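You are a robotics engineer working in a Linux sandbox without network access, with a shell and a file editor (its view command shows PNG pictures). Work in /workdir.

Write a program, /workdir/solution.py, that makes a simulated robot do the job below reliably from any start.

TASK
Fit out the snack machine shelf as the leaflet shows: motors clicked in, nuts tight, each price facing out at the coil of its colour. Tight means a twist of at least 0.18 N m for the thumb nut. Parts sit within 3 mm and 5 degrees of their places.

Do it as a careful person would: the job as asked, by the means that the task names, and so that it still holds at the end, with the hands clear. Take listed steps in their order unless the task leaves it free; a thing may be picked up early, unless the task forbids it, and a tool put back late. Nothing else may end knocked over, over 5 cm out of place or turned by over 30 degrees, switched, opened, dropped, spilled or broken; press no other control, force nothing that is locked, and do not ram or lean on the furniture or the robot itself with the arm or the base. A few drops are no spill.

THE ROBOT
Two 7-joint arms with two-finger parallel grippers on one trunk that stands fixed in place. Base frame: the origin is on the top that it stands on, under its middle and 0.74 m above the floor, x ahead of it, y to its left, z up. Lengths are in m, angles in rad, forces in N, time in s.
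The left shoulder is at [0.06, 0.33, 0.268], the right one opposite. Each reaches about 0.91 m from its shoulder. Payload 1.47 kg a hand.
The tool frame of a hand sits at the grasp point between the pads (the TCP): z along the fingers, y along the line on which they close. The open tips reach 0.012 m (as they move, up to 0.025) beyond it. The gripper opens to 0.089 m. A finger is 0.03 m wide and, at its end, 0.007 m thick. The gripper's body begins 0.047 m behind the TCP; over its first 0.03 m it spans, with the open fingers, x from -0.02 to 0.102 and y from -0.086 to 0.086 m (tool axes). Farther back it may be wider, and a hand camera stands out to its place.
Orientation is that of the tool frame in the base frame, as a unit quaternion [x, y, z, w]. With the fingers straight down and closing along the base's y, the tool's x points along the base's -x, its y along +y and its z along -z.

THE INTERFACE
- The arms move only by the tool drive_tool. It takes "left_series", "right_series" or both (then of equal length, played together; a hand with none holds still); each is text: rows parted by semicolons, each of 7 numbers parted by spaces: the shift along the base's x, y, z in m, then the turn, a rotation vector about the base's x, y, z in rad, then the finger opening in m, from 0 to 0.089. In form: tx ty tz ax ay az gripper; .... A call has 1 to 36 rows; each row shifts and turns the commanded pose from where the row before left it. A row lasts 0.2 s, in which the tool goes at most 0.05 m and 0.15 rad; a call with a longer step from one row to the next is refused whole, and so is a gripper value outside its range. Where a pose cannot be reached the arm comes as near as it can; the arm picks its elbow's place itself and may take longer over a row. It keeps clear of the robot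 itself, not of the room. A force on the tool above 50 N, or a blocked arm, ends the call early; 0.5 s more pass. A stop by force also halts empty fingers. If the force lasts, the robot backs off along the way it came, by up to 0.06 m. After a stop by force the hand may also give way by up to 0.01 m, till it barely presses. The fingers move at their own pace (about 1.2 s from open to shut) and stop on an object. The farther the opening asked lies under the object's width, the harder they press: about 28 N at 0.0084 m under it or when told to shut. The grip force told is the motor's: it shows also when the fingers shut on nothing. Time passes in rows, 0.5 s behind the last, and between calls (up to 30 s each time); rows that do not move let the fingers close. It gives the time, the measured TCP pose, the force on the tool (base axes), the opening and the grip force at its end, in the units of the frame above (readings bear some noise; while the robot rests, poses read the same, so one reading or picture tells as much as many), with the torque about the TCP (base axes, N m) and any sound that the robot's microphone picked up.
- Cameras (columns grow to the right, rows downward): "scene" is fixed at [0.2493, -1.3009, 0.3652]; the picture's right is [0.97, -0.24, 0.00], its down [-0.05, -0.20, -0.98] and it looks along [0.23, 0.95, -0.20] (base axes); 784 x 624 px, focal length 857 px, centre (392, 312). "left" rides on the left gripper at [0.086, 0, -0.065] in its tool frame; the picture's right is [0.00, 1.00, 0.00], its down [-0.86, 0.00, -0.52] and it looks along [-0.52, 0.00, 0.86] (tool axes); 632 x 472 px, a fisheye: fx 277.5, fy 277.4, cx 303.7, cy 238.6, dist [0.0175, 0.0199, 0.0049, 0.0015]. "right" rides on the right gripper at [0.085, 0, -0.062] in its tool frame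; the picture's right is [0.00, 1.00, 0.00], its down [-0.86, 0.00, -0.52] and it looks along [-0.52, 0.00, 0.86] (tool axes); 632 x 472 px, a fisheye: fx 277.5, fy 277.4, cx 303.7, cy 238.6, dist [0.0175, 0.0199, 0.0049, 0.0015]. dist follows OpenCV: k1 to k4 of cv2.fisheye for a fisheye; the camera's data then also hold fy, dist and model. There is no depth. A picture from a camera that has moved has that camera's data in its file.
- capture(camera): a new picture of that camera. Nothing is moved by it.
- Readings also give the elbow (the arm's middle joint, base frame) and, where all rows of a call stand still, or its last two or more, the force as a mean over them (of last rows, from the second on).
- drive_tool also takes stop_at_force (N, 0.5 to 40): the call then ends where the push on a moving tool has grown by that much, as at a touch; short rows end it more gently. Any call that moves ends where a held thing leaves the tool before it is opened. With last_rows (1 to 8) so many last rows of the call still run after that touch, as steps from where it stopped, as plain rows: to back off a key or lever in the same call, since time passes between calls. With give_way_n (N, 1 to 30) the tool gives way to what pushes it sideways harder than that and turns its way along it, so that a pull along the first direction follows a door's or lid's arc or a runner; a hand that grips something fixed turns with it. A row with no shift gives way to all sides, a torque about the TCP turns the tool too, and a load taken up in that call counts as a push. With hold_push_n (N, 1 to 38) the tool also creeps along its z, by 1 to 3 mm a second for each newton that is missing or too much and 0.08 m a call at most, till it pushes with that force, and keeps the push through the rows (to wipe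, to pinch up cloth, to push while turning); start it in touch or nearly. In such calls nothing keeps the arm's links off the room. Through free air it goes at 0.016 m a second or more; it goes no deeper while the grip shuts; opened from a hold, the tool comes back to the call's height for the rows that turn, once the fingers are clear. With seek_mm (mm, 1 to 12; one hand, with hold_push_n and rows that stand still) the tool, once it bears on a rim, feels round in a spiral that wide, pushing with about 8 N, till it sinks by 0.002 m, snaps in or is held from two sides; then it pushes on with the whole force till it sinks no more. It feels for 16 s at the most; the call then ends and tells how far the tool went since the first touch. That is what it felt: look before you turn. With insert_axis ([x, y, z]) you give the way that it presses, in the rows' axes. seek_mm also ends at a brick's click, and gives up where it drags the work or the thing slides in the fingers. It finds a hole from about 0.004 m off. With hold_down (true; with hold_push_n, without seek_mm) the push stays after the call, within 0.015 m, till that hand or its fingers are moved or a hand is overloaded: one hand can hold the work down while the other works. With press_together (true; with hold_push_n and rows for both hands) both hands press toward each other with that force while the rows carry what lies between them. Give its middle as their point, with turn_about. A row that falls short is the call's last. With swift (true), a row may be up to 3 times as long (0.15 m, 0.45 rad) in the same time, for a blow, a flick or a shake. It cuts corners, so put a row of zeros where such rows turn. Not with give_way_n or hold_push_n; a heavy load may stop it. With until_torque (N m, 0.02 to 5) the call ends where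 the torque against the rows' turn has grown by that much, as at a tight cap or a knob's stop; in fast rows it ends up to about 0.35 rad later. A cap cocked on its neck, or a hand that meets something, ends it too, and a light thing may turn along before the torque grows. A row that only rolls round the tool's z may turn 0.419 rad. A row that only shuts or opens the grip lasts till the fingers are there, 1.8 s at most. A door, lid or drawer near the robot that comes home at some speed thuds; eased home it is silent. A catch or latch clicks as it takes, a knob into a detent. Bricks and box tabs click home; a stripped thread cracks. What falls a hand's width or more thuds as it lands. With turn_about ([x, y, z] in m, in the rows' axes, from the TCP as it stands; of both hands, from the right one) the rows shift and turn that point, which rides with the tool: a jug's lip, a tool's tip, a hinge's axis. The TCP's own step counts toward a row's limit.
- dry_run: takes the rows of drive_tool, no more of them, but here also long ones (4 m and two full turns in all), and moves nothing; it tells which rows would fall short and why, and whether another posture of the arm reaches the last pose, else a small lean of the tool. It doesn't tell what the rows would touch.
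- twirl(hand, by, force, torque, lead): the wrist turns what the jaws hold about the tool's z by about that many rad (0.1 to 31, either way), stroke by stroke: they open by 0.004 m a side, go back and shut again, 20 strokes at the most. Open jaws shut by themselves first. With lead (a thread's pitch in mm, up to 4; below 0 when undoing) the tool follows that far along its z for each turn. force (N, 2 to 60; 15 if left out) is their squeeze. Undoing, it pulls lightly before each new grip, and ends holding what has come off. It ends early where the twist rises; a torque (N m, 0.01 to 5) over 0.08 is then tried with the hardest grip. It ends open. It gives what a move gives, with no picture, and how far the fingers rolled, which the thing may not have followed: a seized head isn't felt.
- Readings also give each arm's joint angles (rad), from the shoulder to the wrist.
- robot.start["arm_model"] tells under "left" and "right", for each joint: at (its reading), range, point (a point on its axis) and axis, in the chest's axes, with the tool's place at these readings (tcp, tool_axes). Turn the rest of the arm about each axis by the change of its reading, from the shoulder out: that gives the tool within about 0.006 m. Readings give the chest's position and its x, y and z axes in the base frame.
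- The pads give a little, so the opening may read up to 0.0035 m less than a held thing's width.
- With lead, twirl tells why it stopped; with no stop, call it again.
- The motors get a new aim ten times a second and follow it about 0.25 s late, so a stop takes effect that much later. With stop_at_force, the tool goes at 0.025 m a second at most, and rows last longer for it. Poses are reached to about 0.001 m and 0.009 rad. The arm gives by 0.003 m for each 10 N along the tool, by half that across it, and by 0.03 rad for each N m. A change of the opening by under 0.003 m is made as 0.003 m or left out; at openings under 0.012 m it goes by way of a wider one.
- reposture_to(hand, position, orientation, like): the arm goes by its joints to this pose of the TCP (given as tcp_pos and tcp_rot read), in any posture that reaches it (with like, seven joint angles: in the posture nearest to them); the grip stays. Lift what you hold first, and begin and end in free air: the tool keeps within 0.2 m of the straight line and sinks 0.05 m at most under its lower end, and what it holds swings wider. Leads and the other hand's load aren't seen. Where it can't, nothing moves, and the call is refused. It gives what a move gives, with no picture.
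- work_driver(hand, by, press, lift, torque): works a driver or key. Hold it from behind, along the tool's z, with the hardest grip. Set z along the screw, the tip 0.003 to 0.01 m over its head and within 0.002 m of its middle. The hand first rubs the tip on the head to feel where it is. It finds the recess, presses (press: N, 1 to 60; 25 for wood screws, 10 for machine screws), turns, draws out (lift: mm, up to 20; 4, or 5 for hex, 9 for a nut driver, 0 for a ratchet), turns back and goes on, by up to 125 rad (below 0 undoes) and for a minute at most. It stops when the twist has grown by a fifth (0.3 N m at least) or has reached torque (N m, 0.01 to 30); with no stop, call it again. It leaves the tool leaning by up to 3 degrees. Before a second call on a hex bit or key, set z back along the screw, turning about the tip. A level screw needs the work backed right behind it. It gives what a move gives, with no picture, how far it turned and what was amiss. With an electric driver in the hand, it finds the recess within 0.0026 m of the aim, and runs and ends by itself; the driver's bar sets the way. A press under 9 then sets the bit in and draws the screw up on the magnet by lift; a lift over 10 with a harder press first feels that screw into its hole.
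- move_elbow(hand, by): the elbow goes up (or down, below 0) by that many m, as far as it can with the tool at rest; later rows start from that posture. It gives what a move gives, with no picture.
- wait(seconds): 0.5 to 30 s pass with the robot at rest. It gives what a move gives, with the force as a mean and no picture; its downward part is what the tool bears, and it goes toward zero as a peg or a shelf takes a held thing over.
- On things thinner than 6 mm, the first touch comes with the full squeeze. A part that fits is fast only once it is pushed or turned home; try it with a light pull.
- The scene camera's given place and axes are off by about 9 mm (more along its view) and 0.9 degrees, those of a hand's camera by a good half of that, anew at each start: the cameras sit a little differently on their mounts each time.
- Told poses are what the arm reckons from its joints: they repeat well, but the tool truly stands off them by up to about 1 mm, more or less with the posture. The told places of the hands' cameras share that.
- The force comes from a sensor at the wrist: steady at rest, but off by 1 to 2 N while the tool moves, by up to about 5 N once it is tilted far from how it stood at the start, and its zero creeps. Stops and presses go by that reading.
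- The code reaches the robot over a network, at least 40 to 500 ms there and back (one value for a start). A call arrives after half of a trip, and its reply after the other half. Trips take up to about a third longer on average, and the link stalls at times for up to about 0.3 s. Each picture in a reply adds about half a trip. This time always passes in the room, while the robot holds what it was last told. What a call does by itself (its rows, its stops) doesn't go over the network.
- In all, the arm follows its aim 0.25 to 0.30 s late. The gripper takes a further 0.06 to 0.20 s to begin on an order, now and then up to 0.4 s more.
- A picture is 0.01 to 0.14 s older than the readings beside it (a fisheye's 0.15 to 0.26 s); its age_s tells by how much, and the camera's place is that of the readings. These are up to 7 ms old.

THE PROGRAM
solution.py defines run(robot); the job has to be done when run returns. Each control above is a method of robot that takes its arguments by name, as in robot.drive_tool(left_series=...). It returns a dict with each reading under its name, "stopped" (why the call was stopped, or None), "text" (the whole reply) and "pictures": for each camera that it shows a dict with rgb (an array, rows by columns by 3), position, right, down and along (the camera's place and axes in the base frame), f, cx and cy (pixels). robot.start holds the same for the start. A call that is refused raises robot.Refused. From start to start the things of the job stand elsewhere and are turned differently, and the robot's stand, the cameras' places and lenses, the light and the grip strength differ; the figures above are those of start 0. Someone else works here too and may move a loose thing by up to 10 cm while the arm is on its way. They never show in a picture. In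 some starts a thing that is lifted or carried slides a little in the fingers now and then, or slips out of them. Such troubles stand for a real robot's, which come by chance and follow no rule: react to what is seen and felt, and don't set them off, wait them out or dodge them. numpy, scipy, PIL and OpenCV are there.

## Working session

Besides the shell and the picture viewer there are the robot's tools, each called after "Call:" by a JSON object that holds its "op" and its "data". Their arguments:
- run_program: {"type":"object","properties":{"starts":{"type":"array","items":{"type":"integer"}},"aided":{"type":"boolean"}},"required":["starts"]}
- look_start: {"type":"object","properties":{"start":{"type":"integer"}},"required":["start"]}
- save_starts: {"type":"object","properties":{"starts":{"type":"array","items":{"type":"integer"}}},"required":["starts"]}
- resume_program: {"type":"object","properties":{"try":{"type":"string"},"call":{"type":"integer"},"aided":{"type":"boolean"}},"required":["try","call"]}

Start 0 reads:
time: 0.0
left_tcp_pos: [0.4625, -0.0215, 0.3568]
left_tcp_rot: [0.0, 1.0, 0.0, 0.0]
left_wrist_force: [0.0, 0.0, 0.0]
left_moment: [0.0, 0.0, 0.0]
left_opening: 0.0888
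left_grip_force: 0.1
left_joint angles: [0.588, 0.211, 0.154, 1.412, -0.031, 1.52, -2.402]
left_elbow: [0.149, 0.2609, 0.544]
right_tcp_pos: [0.2187, -0.6974, 0.2876]
right_tcp_rot: [0.001, 1.0, 0.0, 0.0]
right_wrist_force: [0.0, 0.0, 0.0]
right_moment: [0.0, 0.0, 0.0]
right_opening: 0.0888
right_grip_force: 0.1
right_joint angles: [-1.459, -0.274, 0.262, 2.142, 0.073, 1.265, 1.915]
right_elbow: [0.0701, -0.2981, 0.5639]
chest position: [0.0001, 0.0002, 0.2682]
chest axes: [[1.0, 0.0, 0.0], [0.0, 1.0, 0.0], [0.0, 0.0, 1.0]]
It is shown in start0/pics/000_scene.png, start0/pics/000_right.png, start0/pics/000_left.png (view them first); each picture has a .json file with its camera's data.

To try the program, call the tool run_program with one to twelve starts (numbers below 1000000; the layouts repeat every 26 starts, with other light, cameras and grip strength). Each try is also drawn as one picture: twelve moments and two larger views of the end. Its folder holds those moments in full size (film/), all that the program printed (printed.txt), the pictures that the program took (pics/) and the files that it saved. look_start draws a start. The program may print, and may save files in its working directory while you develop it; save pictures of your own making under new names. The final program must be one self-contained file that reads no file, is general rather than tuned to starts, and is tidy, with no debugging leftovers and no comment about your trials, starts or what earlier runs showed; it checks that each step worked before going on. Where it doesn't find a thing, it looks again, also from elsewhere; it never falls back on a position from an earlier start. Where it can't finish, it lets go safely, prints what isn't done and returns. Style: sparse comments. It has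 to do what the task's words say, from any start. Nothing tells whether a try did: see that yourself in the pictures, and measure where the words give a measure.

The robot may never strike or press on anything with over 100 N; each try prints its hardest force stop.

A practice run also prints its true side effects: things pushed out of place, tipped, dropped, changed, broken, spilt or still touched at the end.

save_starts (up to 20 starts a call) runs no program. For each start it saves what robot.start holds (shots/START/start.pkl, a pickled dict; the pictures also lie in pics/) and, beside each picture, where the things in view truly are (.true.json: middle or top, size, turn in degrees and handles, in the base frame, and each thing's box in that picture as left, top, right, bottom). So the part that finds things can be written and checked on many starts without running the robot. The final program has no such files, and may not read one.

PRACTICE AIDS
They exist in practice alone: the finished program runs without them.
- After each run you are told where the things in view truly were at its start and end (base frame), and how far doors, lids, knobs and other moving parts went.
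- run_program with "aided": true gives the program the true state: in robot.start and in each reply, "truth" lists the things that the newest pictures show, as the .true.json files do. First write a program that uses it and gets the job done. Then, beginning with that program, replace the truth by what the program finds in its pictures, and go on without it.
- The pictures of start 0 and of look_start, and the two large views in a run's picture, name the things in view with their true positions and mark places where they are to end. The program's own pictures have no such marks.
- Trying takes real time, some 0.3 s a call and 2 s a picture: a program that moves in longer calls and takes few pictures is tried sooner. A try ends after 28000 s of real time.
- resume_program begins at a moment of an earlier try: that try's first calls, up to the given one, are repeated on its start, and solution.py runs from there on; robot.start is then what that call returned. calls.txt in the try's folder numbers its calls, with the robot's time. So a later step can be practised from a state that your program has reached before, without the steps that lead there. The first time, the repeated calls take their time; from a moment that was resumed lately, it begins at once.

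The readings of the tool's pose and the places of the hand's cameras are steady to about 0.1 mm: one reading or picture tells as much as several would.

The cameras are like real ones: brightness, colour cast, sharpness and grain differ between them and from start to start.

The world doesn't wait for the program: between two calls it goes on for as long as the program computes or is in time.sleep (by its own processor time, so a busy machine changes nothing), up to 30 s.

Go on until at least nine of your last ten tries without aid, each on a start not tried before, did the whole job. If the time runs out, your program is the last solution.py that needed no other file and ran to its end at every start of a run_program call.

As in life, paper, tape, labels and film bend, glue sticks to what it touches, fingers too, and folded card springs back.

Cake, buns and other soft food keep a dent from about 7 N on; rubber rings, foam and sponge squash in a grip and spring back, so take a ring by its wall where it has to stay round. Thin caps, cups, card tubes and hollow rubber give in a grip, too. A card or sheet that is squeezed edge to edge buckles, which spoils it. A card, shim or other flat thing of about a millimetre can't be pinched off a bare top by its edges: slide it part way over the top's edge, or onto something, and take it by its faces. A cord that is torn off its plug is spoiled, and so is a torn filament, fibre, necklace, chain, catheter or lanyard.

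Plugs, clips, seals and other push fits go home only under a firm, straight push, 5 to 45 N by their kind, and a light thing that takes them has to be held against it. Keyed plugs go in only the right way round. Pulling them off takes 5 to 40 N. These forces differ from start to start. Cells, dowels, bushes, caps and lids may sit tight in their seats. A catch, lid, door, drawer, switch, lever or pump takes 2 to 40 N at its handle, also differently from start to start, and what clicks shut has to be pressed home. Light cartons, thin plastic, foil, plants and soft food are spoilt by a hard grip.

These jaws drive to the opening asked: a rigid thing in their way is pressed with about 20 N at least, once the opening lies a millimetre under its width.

```bash
cd /workdir; ls -laR . | head -50; cat start0/pics/*.json; nproc; free -g; python3 -c "import cv2, scipy, numpy; print(cv2.__version__, scipy.__version__, numpy.__version__)"; pip list 2>/dev/null
```

```text
.:
total 16
drwxr-xr-x  4 agent agent 4096 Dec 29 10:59 .
drwxr-xr-x 22 root  root  4096 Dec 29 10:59 ..
drwxr-xr-x  2 agent agent 4096 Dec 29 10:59 pics
drwxr-xr-x  3 agent agent 4096 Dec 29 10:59 start0

./pics:
total 8
drwxr-xr-x 2 agent agent 4096 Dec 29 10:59 .
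drwxr-xr-x 4 agent agent 4096 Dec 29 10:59 ..

./start0:
total 12
drwxr-xr-x 3 agent agent 4096 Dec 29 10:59 .
drwxr-xr-x 4 agent agent 4096 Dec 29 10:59 ..
drwxr-xr-x 2 agent agent 4096 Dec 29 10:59 pics

./start0/pics:
total 1548
drwxr-xr-x 2 agent agent   4096 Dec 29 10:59 .
drwxr-xr-x 3 agent agent   4096 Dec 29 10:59 ..
-rw-r--r-- 1 agent agent    271 Jan  1  1970 000_left.json
-rw-r--r-- 1 agent agent 490835 Jan  1  1970 000_left.png
-rw-r--r-- 1 agent agent    271 Jan  1  1970 000_right.json
-rw-r--r-- 1 agent agent 406572 Jan  1  1970 000_right.png
-rw-r--r-- 1 agent agent    199 Jan  1  1970 000_scene.json
-rw-r--r-- 1 agent agent 661496 Jan  1  1970 000_scene.png
{"position": [0.3763, -0.0212, 0.422], "right": [-0.0006, 1.0, -0.0001], "down": [0.8559, 0.0006, 0.5171], "along": [0.5172, 0.0002, -0.8559], "f": 277.5, "cx": 303.7, "cy": 238.6, "fy": 277.4, "dist": [0.0175, 0.0199, 0.0049, 0.0015], "model": "fisheye", "age_s": 0.196}{"position": [0.1345, -0.6978, 0.3505], "right": [0.001, 1.0, -0.0002], "down": [0.8561, -0.0007, 0.5168], "along": [0.5168, -0.0007, -0.8561], "f": 277.5, "cx": 303.7, "cy": 238.6, "fy": 277.4, "dist": [0.0175, 0.0199, 0.0049, 0.0015], "model": "fisheye", "age_s": 0.17}{"position": [0.2493, -1.3009, 0.3652], "right": [0.9709, -0.2396, 0.0], "down": [-0.0491, -0.1989, -0.9788], "along": [0.2345, 0.9503, -0.2048], "f": 857.2, "cx": 392.0, "cy": 312.0, "age_s": 0.015}2
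               total        used        free      shared  buff/cache   available
Mem:               3           0           3           0           0           3
Swap:              0           0           0
4.12.0 1.16.1 2.3.5
```

View /workdir/start0/pics/000_scene.png

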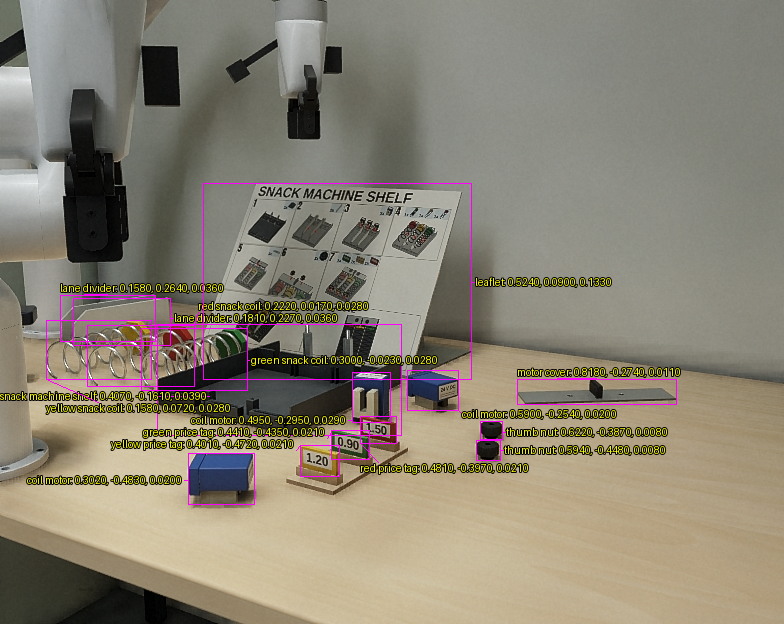

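View /workdir/start0/pics/000_left.png

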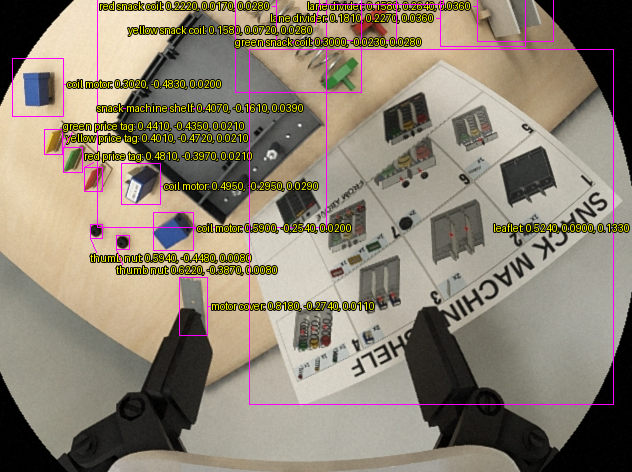

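View /workdir/start0/pics/000_right.png

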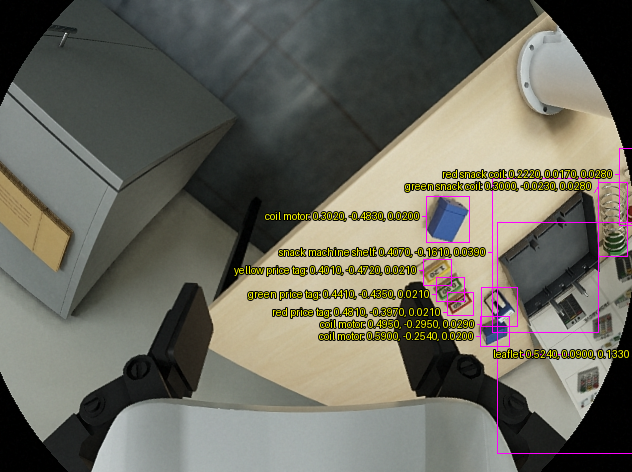

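Call:
{"op": "save_starts", "data": {"starts": [0,1,2,3,4,5,6,7,8,9,10,11,12]}}

```text
shots/0: start.pkl, pics/000_scene.true.json, pics/000_right.true.json, pics/000_left.true.json
shots/1: start.pkl, pics/000_scene.true.json, pics/000_right.true.json, pics/000_left.true.json
shots/2: start.pkl, pics/000_scene.true.json, pics/000_right.true.json, pics/000_left.true.json
shots/3: start.pkl, pics/000_scene.true.json, pics/000_right.true.json, pics/000_left.true.json
shots/4: start.pkl, pics/000_scene.true.json, pics/000_right.true.json, pics/000_left.true.json
shots/5: start.pkl, pics/000_scene.true.json, pics/000_right.true.json, pics/000_left.true.json
shots/6: start.pkl, pics/000_scene.true.json, pics/000_right.true.json, pics/000_left.true.json
shots/7: start.pkl, pics/000_scene.true.json, pics/000_right.true.json, pics/000_left.true.json
shots/8: start.pkl, pics/000_scene.true.json, pics/000_right.true.json, pics/000_left.true.json
shots/9: start.pkl, pics/000_scene.true.json, pics/000_right.true.json, pics/000_left.true.json
shots/10: start.pkl, pics/000_scene.true.json, pics/000_right.true.json, pics/000_left.true.json
shots/11: start.pkl, pics/000_scene.true.json, pics/000_right.true.json, pics/000_left.true.json
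shots/12: start.pkl, pics/000_scene.true.json, pics/000_right.true.json, pics/000_left.true.json
```

Call:
{"op": "look_start", "data": {"start": 1}}

```text
time: 0.0
left_tcp_pos: [0.462, -0.0006, 0.3036]
left_tcp_rot: [0.001, 1.0, 0.0, 0.0]
left_wrist_force: [0.0, 0.0, 0.0]
left_moment: [0.0, 0.0, 0.0]
left_opening: 0.0887
left_grip_force: 0.2
left_joint angles: [0.431, 0.148, 0.283, 1.651, -0.042, 1.347, -2.424]
left_elbow: [0.1379, 0.278, 0.5501]
right_tcp_pos: [0.3745, -0.5195, 0.3231]
right_tcp_rot: [-0.001, 1.0, 0.0, 0.0]
right_wrist_force: [0.0, 0.0, 0.0]
right_moment: [0.0, 0.0, 0.0]
right_opening: 0.0887
right_grip_force: 0.0
right_joint angles: [-1.016, -0.414, 0.382, 2.14, 0.154, 1.391, 2.45]
right_elbow: [0.0382, -0.2571, 0.556]
chest position: [0.0, -0.0, 0.268]
chest axes: [[1.0, 0.0004, 0.0], [-0.0004, 1.0, 0.0], [0.0, 0.0, 1.0]]
pictures: runs/002_start1/pics/000_scene.png, runs/002_start1/pics/000_right.png, runs/002_start1/pics/000_left.png
```

```bash
cd /workdir; ls -R shots/0; cat shots/0/pics/000_scene.true.json; echo; cat shots/1/pics/000_scene.true.json; python3 -c "
import pickle
d=pickle.load(open('shots/0/start.pkl','rb'))
for k,v in d.items():
    if k=='pictures': print({c:{a:(b if a!='rgb' else b.shape) for a,b in p.items()} for c,p in v.items()})
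    else: print(k,v)
"
```

```text
shots/0:
pics
start.pkl

shots/0/pics:
000_left.json
000_left.png
000_left.true.json
000_right.json
000_right.png
000_right.true.json
000_scene.json
000_scene.png
000_scene.true.json
{"time_s": 0.0, "things": [{"name": "snack machine shelf", "centre": [0.407, -0.161, 0.039], "size": [0.222, 0.252, 0.077], "yaw": -46.0, "tilt": 0, "foot_top_z": [0.0, 0.077], "box": [157, 324, 401, 435]}, {"name": "lane divider", "centre": [0.158, 0.264, 0.036], "size": [0.004, 0.181, 0.056], "yaw": -58.0, "tilt": 0, "foot_top_z": [0.008, 0.064], "box": [60, 295, 155, 341]}, {"name": "lane divider", "centre": [0.181, 0.227, 0.036], "size": [0.004, 0.181, 0.056], "yaw": -58.0, "tilt": 0, "foot_top_z": [0.008, 0.064], "box": [73, 298, 170, 345]}, {"name": "red snack coil", "centre": [0.222, 0.017, 0.028], "size": [0.057, 0.195, 0.057], "yaw": -45.0, "tilt": 0, "foot_top_z": [-0.001, 0.056], "box": [87, 325, 194, 386]}, {"name": "red price tag", "centre": [0.481, -0.397, 0.021], "size": [0.046, 0.005, 0.032], "yaw": -47.0, "tilt": 0, "foot_top_z": [0.005, 0.037], "box": [360, 416, 396, 443]}, {"name": "yellow snack coil", "centre": [0.158, 0.072, 0.028], "size": [0.057, 0.195, 0.057], "yaw": -42.0, "tilt": 0, "foot_top_z": [-0.001, 0.056], "box": [46, 320, 151, 379]}, {"name": "yellow price tag", "centre": [0.401, -0.472, 0.021], "size": [0.046, 0.005, 0.032], "yaw": -47.0, "tilt": 0, "foot_top_z": [0.005, 0.037], "box": [300, 445, 339, 476]}, {"name": "green snack coil", "centre": [0.3, -0.023, 0.028], "size": [0.057, 0.195, 0.057], "yaw": -46.0, "tilt": 0, "foot_top_z": [-0.001, 0.056], "box": [141, 328, 247, 390]}, {"name": "green price tag", "centre": [0.441, -0.435, 0.021], "size": [0.046, 0.005, 0.032], "yaw": -47.0, "tilt": 0, "foot_top_z": [0.005, 0.037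], "box": [331, 430, 369, 459]}, {"name": "motor cover", "centre": [0.818, -0.274, 0.011], "size": [0.208, 0.048, 0.021], "yaw": 171.0, "tilt": 0, "foot_top_z": [0.0, 0.021], "box": [517, 379, 676, 404]}, {"name": "coil motor", "centre": [0.302, -0.483, 0.02], "size": [0.04, 0.039, 0.057], "yaw": 77.0, "tilt": 90, "foot_top_z": [0.0, 0.039], "box": [188, 453, 254, 504]}, {"name": "coil motor", "centre": [0.495, -0.295, 0.029], "size": [0.04, 0.039, 0.057], "yaw": -35.0, "tilt": 0, "foot_top_z": [0.0, 0.057], "box": [352, 372, 390, 422]}, {"name": "coil motor", "centre": [0.59, -0.254, 0.02], "size": [0.04, 0.039, 0.057], "yaw": 28.0, "tilt": 90, "foot_top_z": [0.0, 0.039], "box": [407, 370, 458, 410]}, {"name": "thumb nut", "centre": [0.594, -0.448, 0.008], "size": [0.026, 0.026, 0.016], "yaw": -162.0, "tilt": 0, "foot_top_z": [0.0, 0.016], "box": [476, 440, 500, 460]}, {"name": "thumb nut", "centre": [0.622, -0.387, 0.008], "size": [0.026, 0.026, 0.016], "yaw": -25.0, "tilt": 0, "foot_top_z": [0.0, 0.016], "box": [480, 421, 502, 439]}, {"name": "leaflet", "centre": [0.524, 0.09, 0.133], "size": [0.42, 0.193, 0.265], "yaw": -48.0, "tilt": 0, "foot_top_z": [0.0, 0.265], "box": [203, 183, 471, 379]}]}
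{"time_s": 0.0, "things": [{"name": "snack machine shelf", "centre": [0.367, -0.107, 0.039], "size": [0.222, 0.252, 0.077], "yaw": -92.0, "tilt": 0, "foot_top_z": [0.0, 0.077], "box": [258, 229, 428, 404]}, {"name": "lane divider", "centre": [0.395, 0.403, 0.036], "size": [0.004, 0.181, 0.056], "yaw": -112.0, "tilt": 0, "foot_top_z": [0.008, 0.064], "box": [92, 139, 184, 168]}, {"name": "lane divider", "centre": [0.378, 0.363, 0.036], "size": [0.004, 0.181, 0.056], "yaw": -112.0, "tilt": 0, "foot_top_z": [0.008, 0.064], "box": [99, 150, 193, 191]}, {"name": "red snack coil", "centre": [0.284, 0.169, 0.028], "size": [0.057, 0.195, 0.057], "yaw": -92.0, "tilt": 0, "foot_top_z": [-0.001, 0.056]}, {"name": "red price tag", "centre": [0.389, -0.409, 0.021], "size": [0.046, 0.005, 0.032], "yaw": -93.0, "tilt": 0, "foot_top_z": [0.005, 0.037], "box": [470, 391, 502, 425]}, {"name": "yellow snack coil", "centre": [0.411, 0.275, 0.028], "size": [0.057, 0.195, 0.057], "yaw": -89.0, "tilt": 0, "foot_top_z": [-0.001, 0.056], "box": [180, 158, 231, 196]}, {"name": "yellow price tag", "centre": [0.279, -0.404, 0.021], "size": [0.046, 0.005, 0.032], "yaw": -93.0, "tilt": 0, "foot_top_z": [0.005, 0.037], "box": [409, 439, 440, 476]}, {"name": "green snack coil", "centre": [0.315, 0.073, 0.028], "size": [0.057, 0.195, 0.057], "yaw": -91.0, "tilt": 0, "foot_top_z": [-0.001, 0.056], "box": [235, 228, 261, 262]}, {"name": "green price tag", "centre": [0.334, -0.406, 0.021], "size": [0.046, 0.005, 0.032], "yaw": -93.0, "tilt": 0, "foot_top_z": [0.005, 0.037], "box": [441, 414, 472, 450]}, {"name": "motor cover", "centre": [0.537, -0.443, 0.011], "size": [0.208, 0.048, 0.021], "yaw": -159.0, "tilt": 0, "foot_top_z": [0.0, 0.021], "box": [535, 319, 606, 434]}, {"name": "coil motor", "centre":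 [0.14, -0.163, 0.02], "size": [0.04, 0.039, 0.057], "yaw": -48.0, "tilt": 90, "foot_top_z": [0.0, 0.039]}, {"name": "coil motor", "centre": [0.289, -0.299, 0.02], "size": [0.04, 0.039, 0.057], "yaw": 19.0, "tilt": 90, "foot_top_z": [0.0, 0.039], "box": [340, 381, 394, 430]}, {"name": "coil motor", "centre": [0.466, -0.304, 0.02], "size": [0.04, 0.039, 0.057], "yaw": 2.0, "tilt": 90, "foot_top_z": [0.0, 0.039], "box": [436, 312, 487, 359]}, {"name": "thumb nut", "centre": [0.267, -0.477, 0.008], "size": [0.026, 0.026, 0.016], "yaw": -131.0, "tilt": 0, "foot_top_z": [0.0, 0.016], "box": [453, 496, 477, 521]}, {"name": "thumb nut", "centre": [0.196, -0.497, 0.008], "size": [0.026, 0.026, 0.016], "yaw": -137.0, "tilt": 0, "foot_top_z": [0.0, 0.016], "box": [424, 547, 449, 574]}, {"name": "leaflet", "centre": [0.649, -0.031, 0.133], "size": [0.42, 0.193, 0.265], "yaw": -89.0, "tilt": 0, "foot_top_z": [0.0, 0.265], "box": [283, 22, 549, 297]}]}stopped None
text time: 0.0
left_tcp_pos: [0.4625, -0.0215, 0.3568]
left_tcp_rot: [0.0, 1.0, 0.0, 0.0]
left_wrist_force: [0.0, 0.0, 0.0]
left_moment: [0.0, 0.0, 0.0]
left_opening: 0.0888
left_grip_force: 0.1
left_joint angles: [0.588, 0.211, 0.154, 1.412, -0.031, 1.52, -2.402]
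left_elbow: [0.149, 0.2609, 0.544]
right_tcp_pos: [0.2187, -0.6974, 0.2876]
right_tcp_rot: [0.001, 1.0, 0.0, 0.0]
right_wrist_force: [0.0, 0.0, 0.0]
right_moment: [0.0, 0.0, 0.0]
right_opening: 0.0888
right_grip_force: 0.1
right_joint angles: [-1.459, -0.274, 0.262, 2.142, 0.073, 1.265, 1.915]
right_elbow: [0.0701, -0.2981, 0.5639]
chest position: [0.0001, 0.0002, 0.2682]
chest axes: [[1.0, 0.0, 0.0], [0.0, 1.0, 0.0], [0.0, 0.0, 1.0]]
time 0.0
left_tcp_pos [0.4625, -0.0215, 0.3568]
left_tcp_rot [0.0, 1.0, 0.0, 0.0]
left_wrist_force [0.0, 0.0, 0.0]
left_moment [0.0, 0.0, 0.0]
left_opening 0.0888
left_grip_force 0.1
left_joint angles [0.588, 0.211, 0.154, 1.412, -0.031, 1.52, -2.402]
left_elbow [0.149, 0.2609, 0.544]
right_tcp_pos [0.2187, -0.6974, 0.2876]
right_tcp_rot [0.001, 1.0, 0.0, 0.0]
right_wrist_force [0.0, 0.0, 0.0]
right_moment [0.0, 0.0, 0.0]
right_opening 0.0888
right_grip_force 0.1
right_joint angles [-1.459, -0.274, 0.262, 2.142, 0.073, 1.265, 1.915]
right_elbow [0.0701, -0.2981, 0.5639]
chest position [0.0001, 0.0002, 0.2682]
chest axes [[1.0, 0.0, 0.0], [0.0, 1.0, 0.0], [0.0, 0.0, 1.0]]
{'scene': {'position': array([ 0.2493, -1.3009,  0.3652]), 'right': array([ 0.9709, -0.2396,  0.    ]), 'down': array([-0.0491, -0.1989, -0.9788]), 'along': array([ 0.2345,  0.9503, -0.2048]), 'f': 857.2, 'cx': 392.0, 'cy': 312.0, 'age_s': 0.015, 'rgb': (624, 784, 3)}, 'right': {'position': array([ 0.1345, -0.6978,  0.3505]), 'right': array([ 1.e-03,  1.e+00, -2.e-04]), 'down': array([ 8.561e-01, -7.000e-04,  5.168e-01]), 'along': array([ 5.168e-01, -7.000e-04, -8.561e-01]), 'f': 277.5, 'cx': 303.7, 'cy': 238.6, 'fy': 277.4, 'dist': array([0.0175, 0.0199, 0.0049, 0.0015]), 'model': 'fisheye', 'age_s': 0.17, 'rgb': (472, 632, 3)}, 'left': {'position': array([ 0.3763, -0.0212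,  0.422 ]), 'right': array([-6.e-04,  1.e+00, -1.e-04]), 'down': array([8.559e-01, 6.000e-04, 5.171e-01]), 'along': array([ 5.172e-01,  2.000e-04, -8.559e-01]), 'f': 277.5, 'cx': 303.7, 'cy': 238.6, 'fy': 277.4, 'dist': array([0.0175, 0.0199, 0.0049, 0.0015]), 'model': 'fisheye', 'age_s': 0.196, 'rgb': (472, 632, 3)}}
arm_model {'left': {'at': [0.58765, 0.21136, 0.15376, 1.41215, -0.03229, 1.52018, -2.40192], 'range': [[-3.05433, 3.05433], [-2.02458, 2.05949], [-3.05433, 3.05433], [-0.05236, 3.15905], [-3.05433, 3.05433], [-1.65806, 3.10669], [-3.05433, 3.05433]], 'point': [[0.06, 0.33, 0.0], [0.06, 0.33, 0.0], [0.1112, 0.2959, 0.2865], [0.1489, 0.2611, 0.2756], [0.4062, 0.0298, 0.3357], [0.4062, 0.0298, 0.3357], [0.4623, -0.0215, 0.2388]], 'axis': [[0.0, 0.0, -1.0], [0.5544, 0.8322, 0.0], [-0.1747, 0.1164, -0.9777], [0.6725, 0.7394, -0.0321], [-0.7378, 0.6731, 0.0503], [0.674, 0.7387, 0.0001], [-0.0002, 0.0001, 1.0]], 'slides': [False, False, False, False, False, False, False], 'tcp': [0.4624, -0.0215, 0.089], 'tool_axes': [[-1.0, -0.0001, -0.0002], [-0.0001, 1.0, -0.0001], [0.0002, -0.0001, -1.0]]}, 'right': {'at': [-1.45822, -0.27349, 0.26197, 2.14204, 0.07365, 1.26484, 1.91515], 'range': [[-3.05433, 3.05433], [-2.02458, 2.05949], [-3.05433, 3.05433], [-0.05236, 3.15905], [-3.05433, 3.05433], [-1.65806, 3.10669], [-3.05433, 3.05433]], 'point': [[0.06, -0.33, 0.0], [0.06, -0.33, 0.0], [0.0511, -0.2514, 0.2821], [0.0701, -0.2984, 0.2958], [0.1931, -0.626, 0.2664], [0.1931, -0.626, 0.2664], [0.2187, -0.6975, 0.1694]], 'axis': [[0.0, 0.0, 1.0], [0.9937, 0.1123, 0.0], [-0.0303, 0.2683, 0.9628], [0.9318, 0.3562, -0.0699], [0.3207, -0.898, -0.3012], [0.9418, 0.3362, 0.0002], [0.0002, 0.0, -1.0]], 'slides': [False, False, False, False, False, False, False], 'tcp': [0.2187, -0.6975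, 0.0196], 'tool_axes': [[-1.0, 0.0014, -0.0002], [0.0014, 1.0, 0.0], [0.0002, 0.0, -1.0]]}}
```

View /workdir/runs/002_start1/pics/000_scene.png

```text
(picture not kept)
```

View /workdir/shots/0/pics/000_left.png

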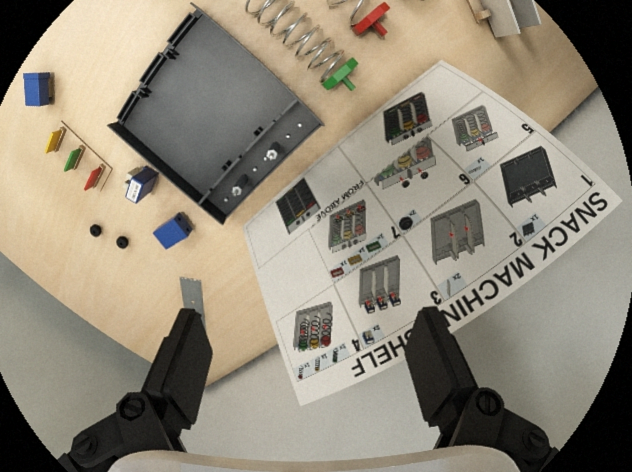

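Call:
{"op": "save_starts", "data": {"starts": [13,14,15,16,17,18,19,20,21,22,23,24,25]}}

```text
shots/13: start.pkl, pics/000_scene.true.json, pics/000_right.true.json, pics/000_left.true.json
shots/14: start.pkl, pics/000_scene.true.json, pics/000_right.true.json, pics/000_left.true.json
shots/15: start.pkl, pics/000_scene.true.json, pics/000_right.true.json, pics/000_left.true.json
shots/16: start.pkl, pics/000_scene.true.json, pics/000_right.true.json, pics/000_left.true.json
shots/17: start.pkl, pics/000_scene.true.json, pics/000_right.true.json, pics/000_left.true.json
shots/18: start.pkl, pics/000_scene.true.json, pics/000_right.true.json, pics/000_left.true.json
shots/19: start.pkl, pics/000_scene.true.json, pics/000_right.true.json, pics/000_left.true.json
shots/20: start.pkl, pics/000_scene.true.json, pics/000_right.true.json, pics/000_left.true.json
shots/21: start.pkl, pics/000_scene.true.json, pics/000_right.true.json, pics/000_left.true.json
shots/22: start.pkl, pics/000_scene.true.json, pics/000_right.true.json, pics/000_left.true.json
shots/23: start.pkl, pics/000_scene.true.json, pics/000_right.true.json, pics/000_left.true.json
shots/24: start.pkl, pics/000_scene.true.json, pics/000_right.true.json, pics/000_left.true.json
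shots/25: start.pkl, pics/000_scene.true.json, pics/000_right.true.json, pics/000_left.true.json
```

```bash
cd /workdir; mkdir -p dev v; cat > dev/ov.py <<'E'
import json,pickle,numpy as np,cv2,glob
def things(s):
    out={}
    L=[]
    for c in ['scene','left','right']:
        for t in json.load(open(f'shots/{s}/pics/000_{c}.true.json'))['things']:
            k=(t['name'],tuple(t['centre']))
            if k not in out: out[k]=t; L.append(t)
    return L
if __name__=='__main__':
  tiles=[]
  for s in range(26):
    d=pickle.load(open(f'shots/{s}/start.pkl','rb'))
    im=np.full((400,480,3),255,np.uint8)
    P=lambda x,y:(int(240-y*280),int(330-x*280))
    for t in things(s):
        c=np.array(t['centre'][:2]);a=np.radians(t['yaw']);sx,sy=t['size'][:2]
        if t['tilt']==90: sy=t['size'][2]
        R=np.array([[np.cos(a),-np.sin(a)],[np.sin(a),np.cos(a)]])
        pts=np.array([P(*(c+R@np.array([i*sx/2,j*sy/2]))) for i,j in[(-1,-1),(1,-1),(1,1),(-1,1)]])
        n=t['name'];col=(0,0,255) if 'red' in n else (0,200,230) if 'yellow' in n else (0,160,0) if 'green' in n else (255,0,0) if n=='coil motor' else (0,0,0)
        cv2.polylines(im,[pts],True,col,2 if (n=='coil motor' and t['tilt']==0) else 1)
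        cv2.line(im,P(*c),P(*(c+R@np.array([0,sy/2]))),col,1)
    for y in(.33,-.33): cv2.circle(im,P(.06,y),17,(128,128,128),2)
    for h in('left','right'): cv2.drawMarker(im,P(*d[h+'_tcp_pos'][:2]),(255,0,255),cv2.MARKER_CROSS,10)
    cv2.putText(im,str(s),(5,25),0,.8,(0,0,0),2)
    cv2.rectangle(im,(0,0),(479,399),(0,0,0),1)
    tiles.append(im)
    T=things(s)
    sh=[t for t in T if 'shelf' in t['name']][0]
    print(s,len(T),sh['centre'],sh['yaw'],[ (t['tilt'],t['yaw']) for t in T if t['name']=='coil motor'],d['pictures']['scene']['position'],d['left_tcp_pos'],d['right_tcp_pos'])
  tiles+= [np.full((400,480,3),255,np.uint8)]*(32-26)
  for k in range(3):
    T=tiles[k*9:k*9+9]
    cv2.imwrite(f'v/ov{k}.png',np.vstack([np.hstack(T[i*3:i*3+3]) for i in range(3)]))
E
python3 dev/ov.py
```

```text
0 16 [0.407, -0.161, 0.039] -46.0 [(90, 77.0), (0, -35.0), (90, 28.0)] [ 0.2493 -1.3009  0.3652] [0.4625, -0.0215, 0.3568] [0.2187, -0.6974, 0.2876]
1 16 [0.367, -0.107, 0.039] -92.0 [(90, -48.0), (90, 19.0), (90, 2.0)] [-0.1373 -0.755   0.738 ] [0.462, -0.0006, 0.3036] [0.3745, -0.5195, 0.3231]
2 16 [0.388, -0.215, 0.039] -96.0 [(90, 167.0), (0, -76.0), (90, -68.0)] [-0.0864 -0.0207  0.7839] [0.3901, -0.0372, 0.3157] [0.0683, -0.7304, 0.3058]
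3 16 [0.425, -0.127, 0.039] -42.0 [(90, 159.0), (90, 141.0), (90, -42.0)] [ 0.6659 -0.9074  0.8094] [0.463, -0.0017, 0.3361] [0.4721, -0.4541, 0.2729]
4 16 [0.368, -0.127, 0.039] -45.0 [(90, 103.0), (90, -129.0), (90, 23.0)] [ 0.3724 -1.0072  0.4509] [0.3893, 0.0396, 0.2808] [0.4494, -0.4571, 0.2689]
5 16 [0.419, -0.147, 0.039] -41.0 [(90, -44.0), (90, -150.0), (0, -33.0)] [ 0.2791 -1.1806  0.3733] [0.4622, 0.0188, 0.2874] [0.4115, -0.4679, 0.2825]
6 16 [0.431, -0.143, 0.039] 139.0 [(90, 99.0), (90, 138.0), (90, -167.0)] [ 0.3519 -1.1288  0.4418] [0.4623, -0.0261, 0.2732] [0.4375, -0.4415, 0.3621]
7 16 [0.327, -0.095, 0.039] -45.0 [(90, -101.0), (90, 49.0), (0, -37.0)] [ 0.2689 -0.6656  1.4788] [0.4625, -0.0135, 0.2776] [0.4134, -0.4312, 0.2583]
8 16 [0.392, -0.304, 0.039] -94.0 [(90, 20.0), (90, 12.0), (0, -90.0)] [ 0.0647 -0.5117  1.1176] [0.4622, -0.0256, 0.2545] [0.0684, -0.7303, 0.3573]
9 16 [0.406, -0.304, 0.039] -90.0 [(90, 42.0), (90, -64.0), (90, -13.0)] [ 0.0874 -0.3971  1.1876] [0.389, -0.0458, 0.3044] [0.0686, -0.7302, 0.3537]
10 16 [0.369, -0.293, 0.039] 87.0 [(90, -153.0), (90, 109.0), (90, -98.0)] [ 0.0964 -0.1068  1.0973] [0.3878, -0.0548, 0.287] [0.5504, -0.3301, 0.2865]
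11 16 [0.437, -0.142, 0.039] -46.0 [(90, -42.0), (90, -54.0), (90, 139.0)] [ 0.3521 -0.503   1.0737] [0.529, 0.05, 0.3445] [0.4372, -0.4081, 0.3112]
12 16 [0.316, -0.108, 0.039] -46.0 [(90, 114.0), (90, 179.0), (90, 136.0)] [ 0.3899 -1.047   0.4389] [0.3905, 0.03, 0.3307] [0.6649, -0.3301, 0.2163]
13 15 [0.323, -0.088, 0.039] -44.0 [(90, -135.0), (90, -129.0), (90, 145.0)] [ 0.2661 -1.0936  0.3687] [0.3887, 0.0453, 0.3083] [0.4371, -0.3779, 0.322]
14 16 [0.403, -0.163, 0.039] -45.0 [(90, 107.0), (90, 135.0), (90, 22.0)] [ 0.3167 -0.6255  1.451 ] [0.4624, -0.0164, 0.3148] [0.4033, -0.4157, 0.3126]
15 16 [0.412, -0.288, 0.039] -89.0 [(90, 90.0), (90, 73.0), (0, -80.0)] [ 0.0953 -0.2206  1.1831] [0.3895, -0.0368, 0.322] [0.0694, -0.7303, 0.3616]
16 16 [0.43, -0.138, 0.039] -43.0 [(90, 18.0), (90, -12.0), (90, -149.0)] [ 0.4543 -0.5918  1.1385] [0.39, 0.0377, 0.3333] [0.4584, -0.392, 0.3211]
17 16 [0.383, -0.186, 0.039] 141.0 [(90, -118.0), (0, -46.0), (90, -43.0)] [-0.1351 -0.2085  1.4329] [0.4601, -0.0537, 0.2328] [0.4062, -0.4957, 0.2735]
18 16 [0.332, -0.092, 0.039] -45.0 [(90, -175.0), (90, 139.0), (0, -70.0)] [ 0.0461 -0.1839  1.1648] [0.3903, 0.0284, 0.3322] [0.3819, -0.2606, 0.2877]
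19 16 [0.403, -0.163, 0.039] -45.0 [(90, -136.0), (90, 133.0), (0, -11.0)] [ 0.115  -0.3674  1.1571] [0.4626, 0.0107, 0.2683] [0.4327, -0.4987, 0.2994]
20 16 [0.37, -0.1, 0.039] -90.0 [(90, 164.0), (0, -83.0), (90, -113.0)] [-0.0636 -0.1397  1.1125] [0.4612, -0.0304, 0.2714] [0.3514, -0.3014, 0.3465]
21 16 [0.419, -0.134, 0.039] -42.0 [(90, 153.0), (90, 170.0), (90, -132.0)] [ 0.3714 -0.5169  1.1263] [0.4623, -0.0254, 0.3219] [0.4448, -0.4385, 0.2822]
22 16 [0.409, -0.159, 0.039] -48.0 [(90, -127.0), (0, -13.0), (90, -82.0)] [ 0.2831 -0.706   1.4433] [0.462, -0.0282, 0.2955] [0.4071, -0.3451, 0.2555]
23 16 [0.393, -0.106, 0.039] -42.0 [(90, 94.0), (0, -51.0), (90, -61.0)] [ 0.0447 -0.2079  1.1176] [0.4625, -0.0181, 0.2818] [0.4191, -0.4848, 0.3003]
24 16 [0.339, -0.294, 0.039] -88.0 [(90, -94.0), (90, -120.0), (90, 103.0)] [-0.0274 -0.7055  1.449 ] [0.3888, -0.0457, 0.3109] [0.0688, -0.7301, 0.3225]
25 16 [0.4, -0.15, 0.039] -46.0 [(90, 61.0), (90, 84.0), (0, -59.0)] [ 0.4747 -1.1035  0.4698] [0.4608, -0.0357, 0.2315] [0.6658, -0.3296, 0.2165]
```

View /workdir/v/ov0.png

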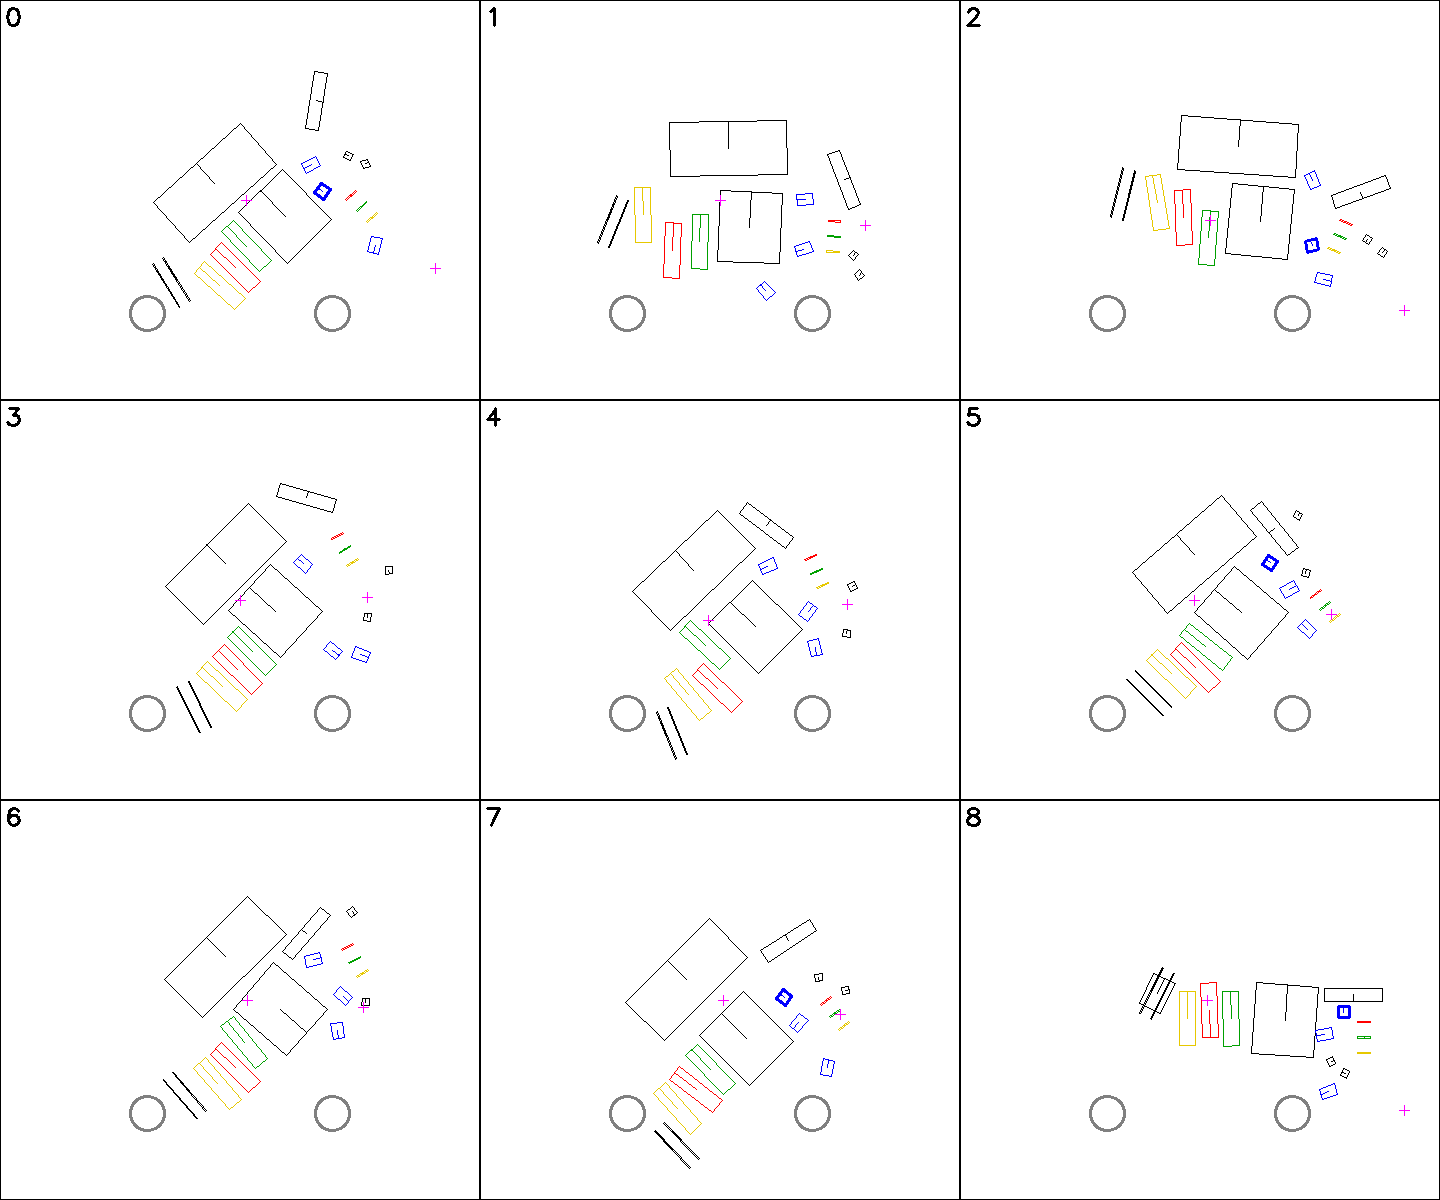

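View /workdir/v/ov1.png

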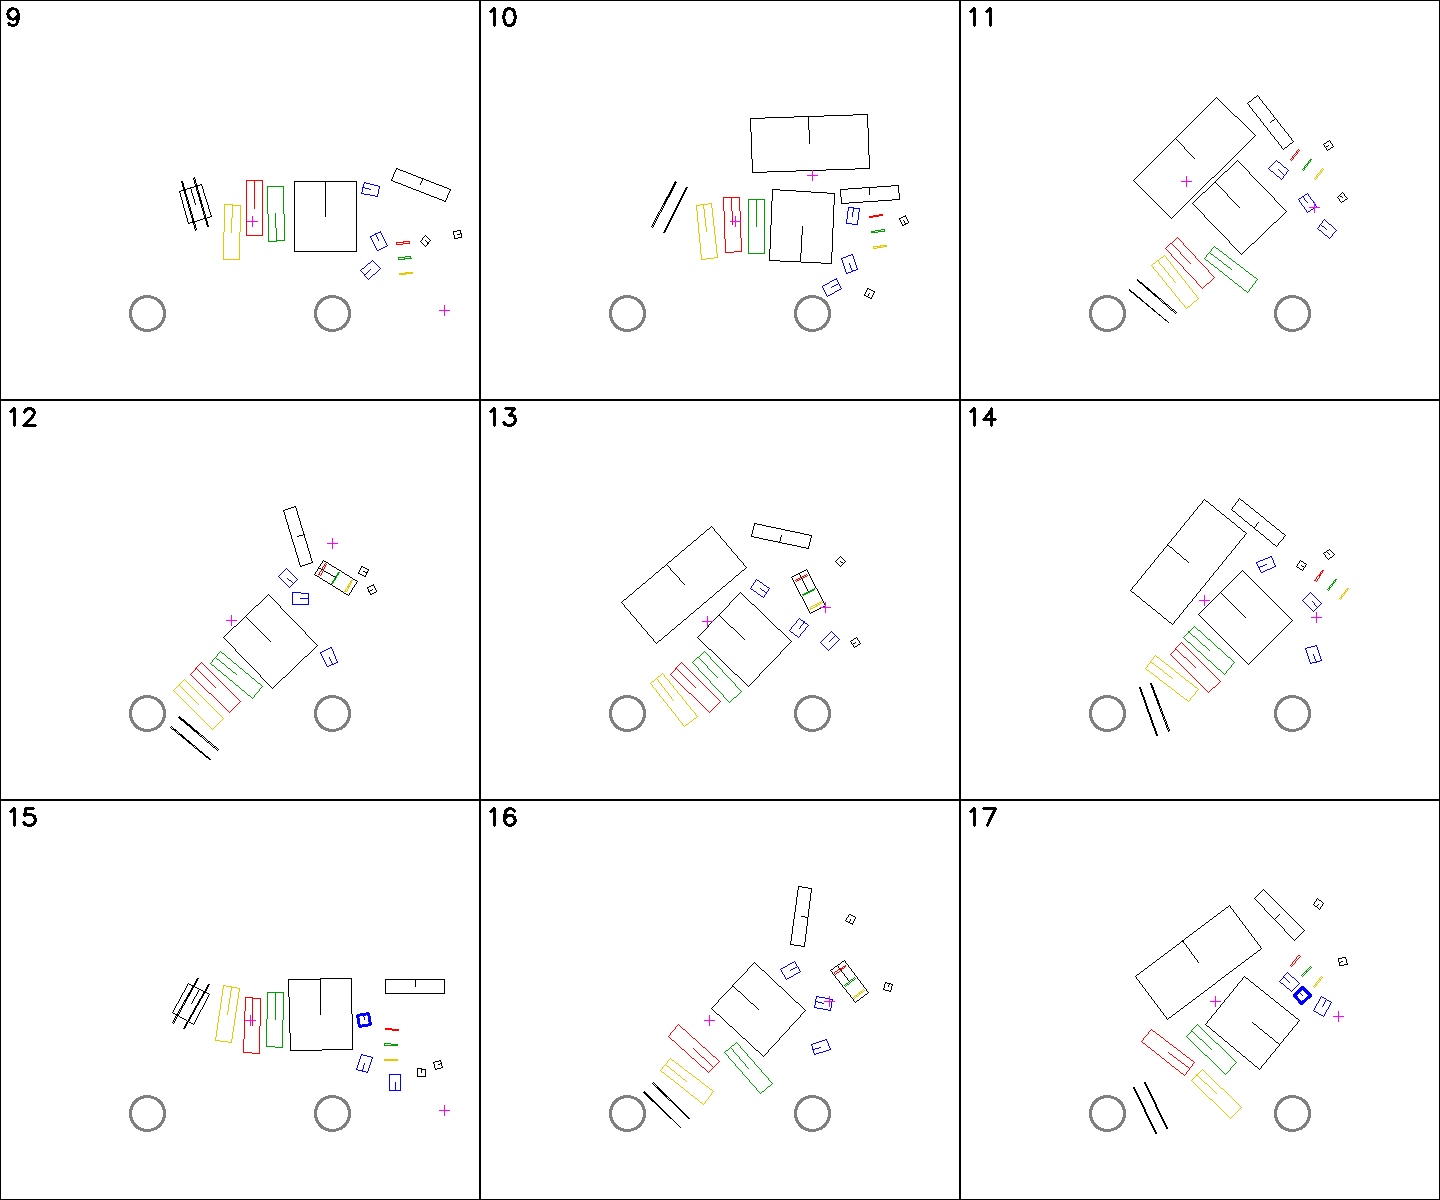

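View /workdir/v/ov2.png

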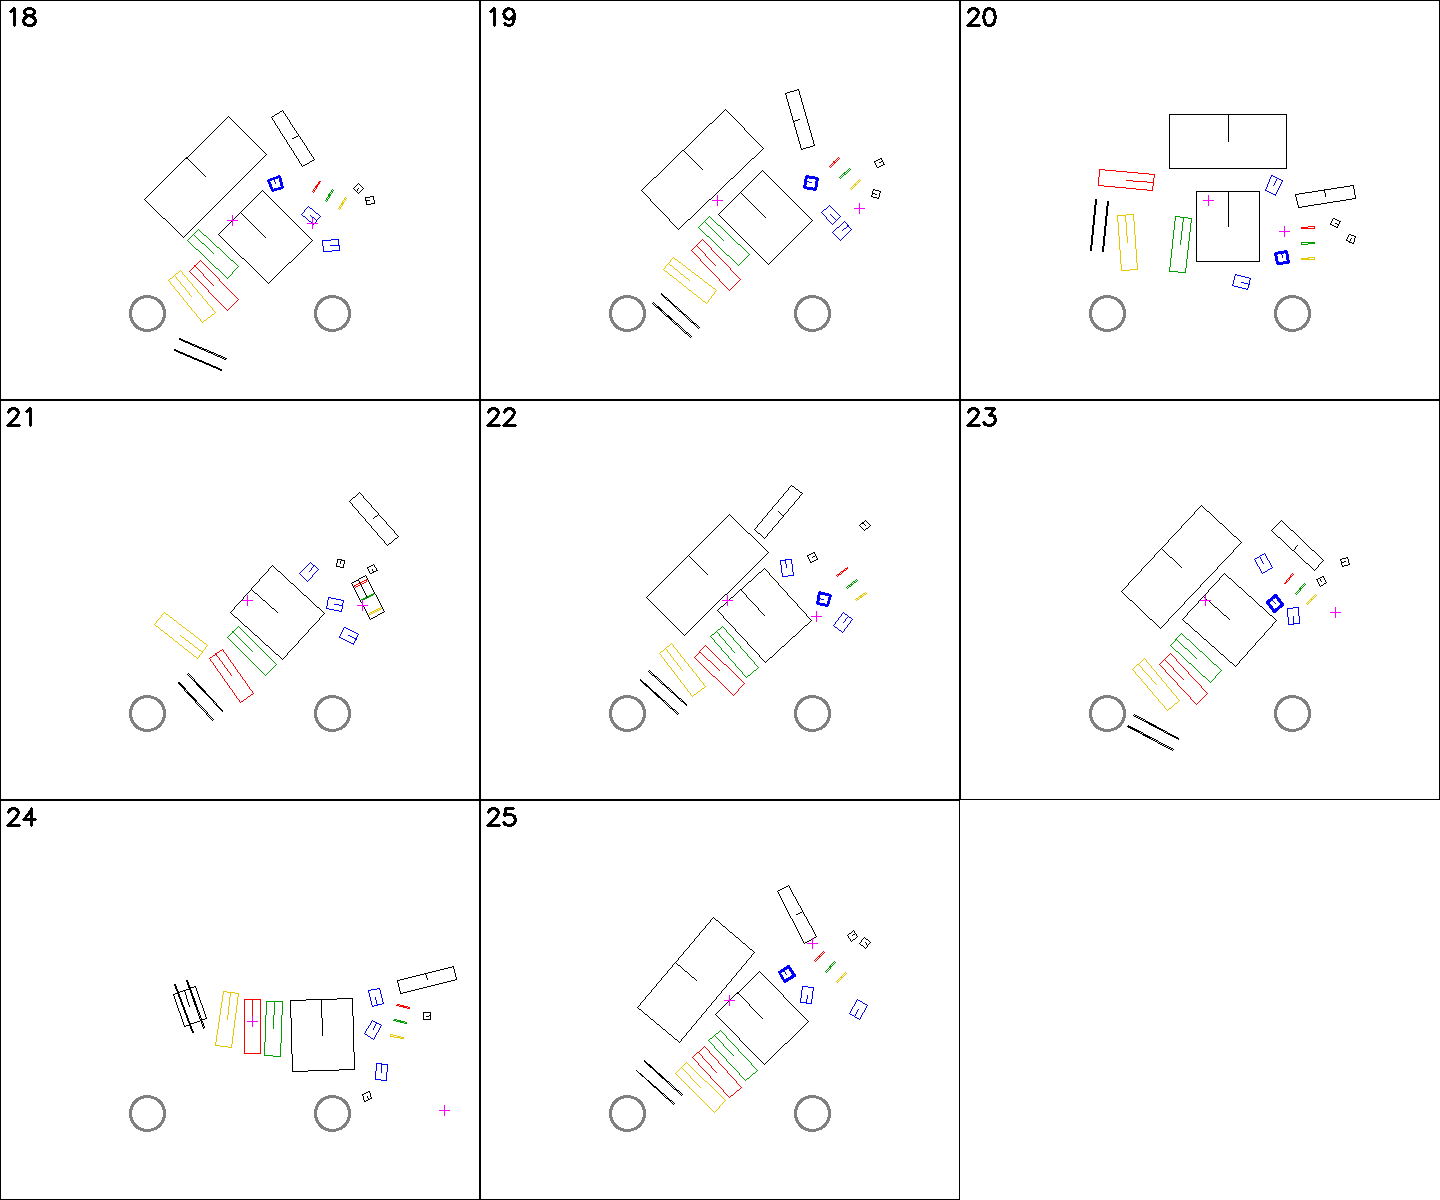

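```bash
cd /workdir; cat > dev/mont.py <<'E'
import sys,cv2,numpy as np
def mont(files,out,cols=3,w=632,labels=None):
    T=[]
    for i,f in enumerate(files):
        im=cv2.imread(f) if isinstance(f,str) else f
        im=cv2.resize(im,(w,int(w*472/632)),interpolation=cv2.INTER_AREA if im.shape[1]>w else cv2.INTER_CUBIC)
        if labels: cv2.putText(im,str(labels[i]),(4,16),0,.55,(255,0,255),2)
        T.append(im)
    while len(T)%cols: T.append(np.zeros_like(T[0]))
    cv2.imwrite(out,np.vstack([np.hstack(T[i:i+cols]) for i in range(0,len(T),cols)]))
if __name__=='__main__':
    fs=sys.argv[4:]
    mont(fs,sys.argv[1],int(sys.argv[2]),int(sys.argv[3]),[f.replace('pics/','').replace('shots/','').replace('runs/','')[-28:-4] for f in fs])
E
python3 dev/mont.py v/a.png 3 560 shots/{8,9,12,15,16,21,24,13,10}/pics/000_scene.png
python3 - <<'E'
import sys; sys.path.insert(0,'dev')
from ov import things
for s in (8,12):
    for t in things(s): print(s,{k:v for k,v in t.items() if k!='box'}) if 'stand' in t['name'] or 'rack' in t['name'] or 'holder' in t['name'] else print(t['name'],end=';')
E
```

```text
snack machine shelf;lane divider;lane divider;red snack coil;red price tag;yellow snack coil;yellow price tag;green snack coil;green price tag;motor cover;coil motor;coil motor;coil motor;thumb nut;thumb nut;8 {'name': 'divider rack', 'centre': [0.487, 0.153, 0.011], 'size': [0.084, 0.12, 0.022], 'yaw': -116.0, 'tilt': 0, 'foot_top_z': [0.0, 0.022]}
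snack machine shelf;lane divider;lane divider;red snack coil;red price tag;yellow snack coil;yellow price tag;green snack coil;green price tag;motor cover;coil motor;coil motor;coil motor;thumb nut;thumb nut;12 {'name': 'price tag holder', 'centre': [0.543, -0.342, 0.008], 'size': [0.06, 0.144, 0.015], 'yaw': -32.0, 'tilt': 0, 'foot_top_z': [0.0, 0.015]}
```

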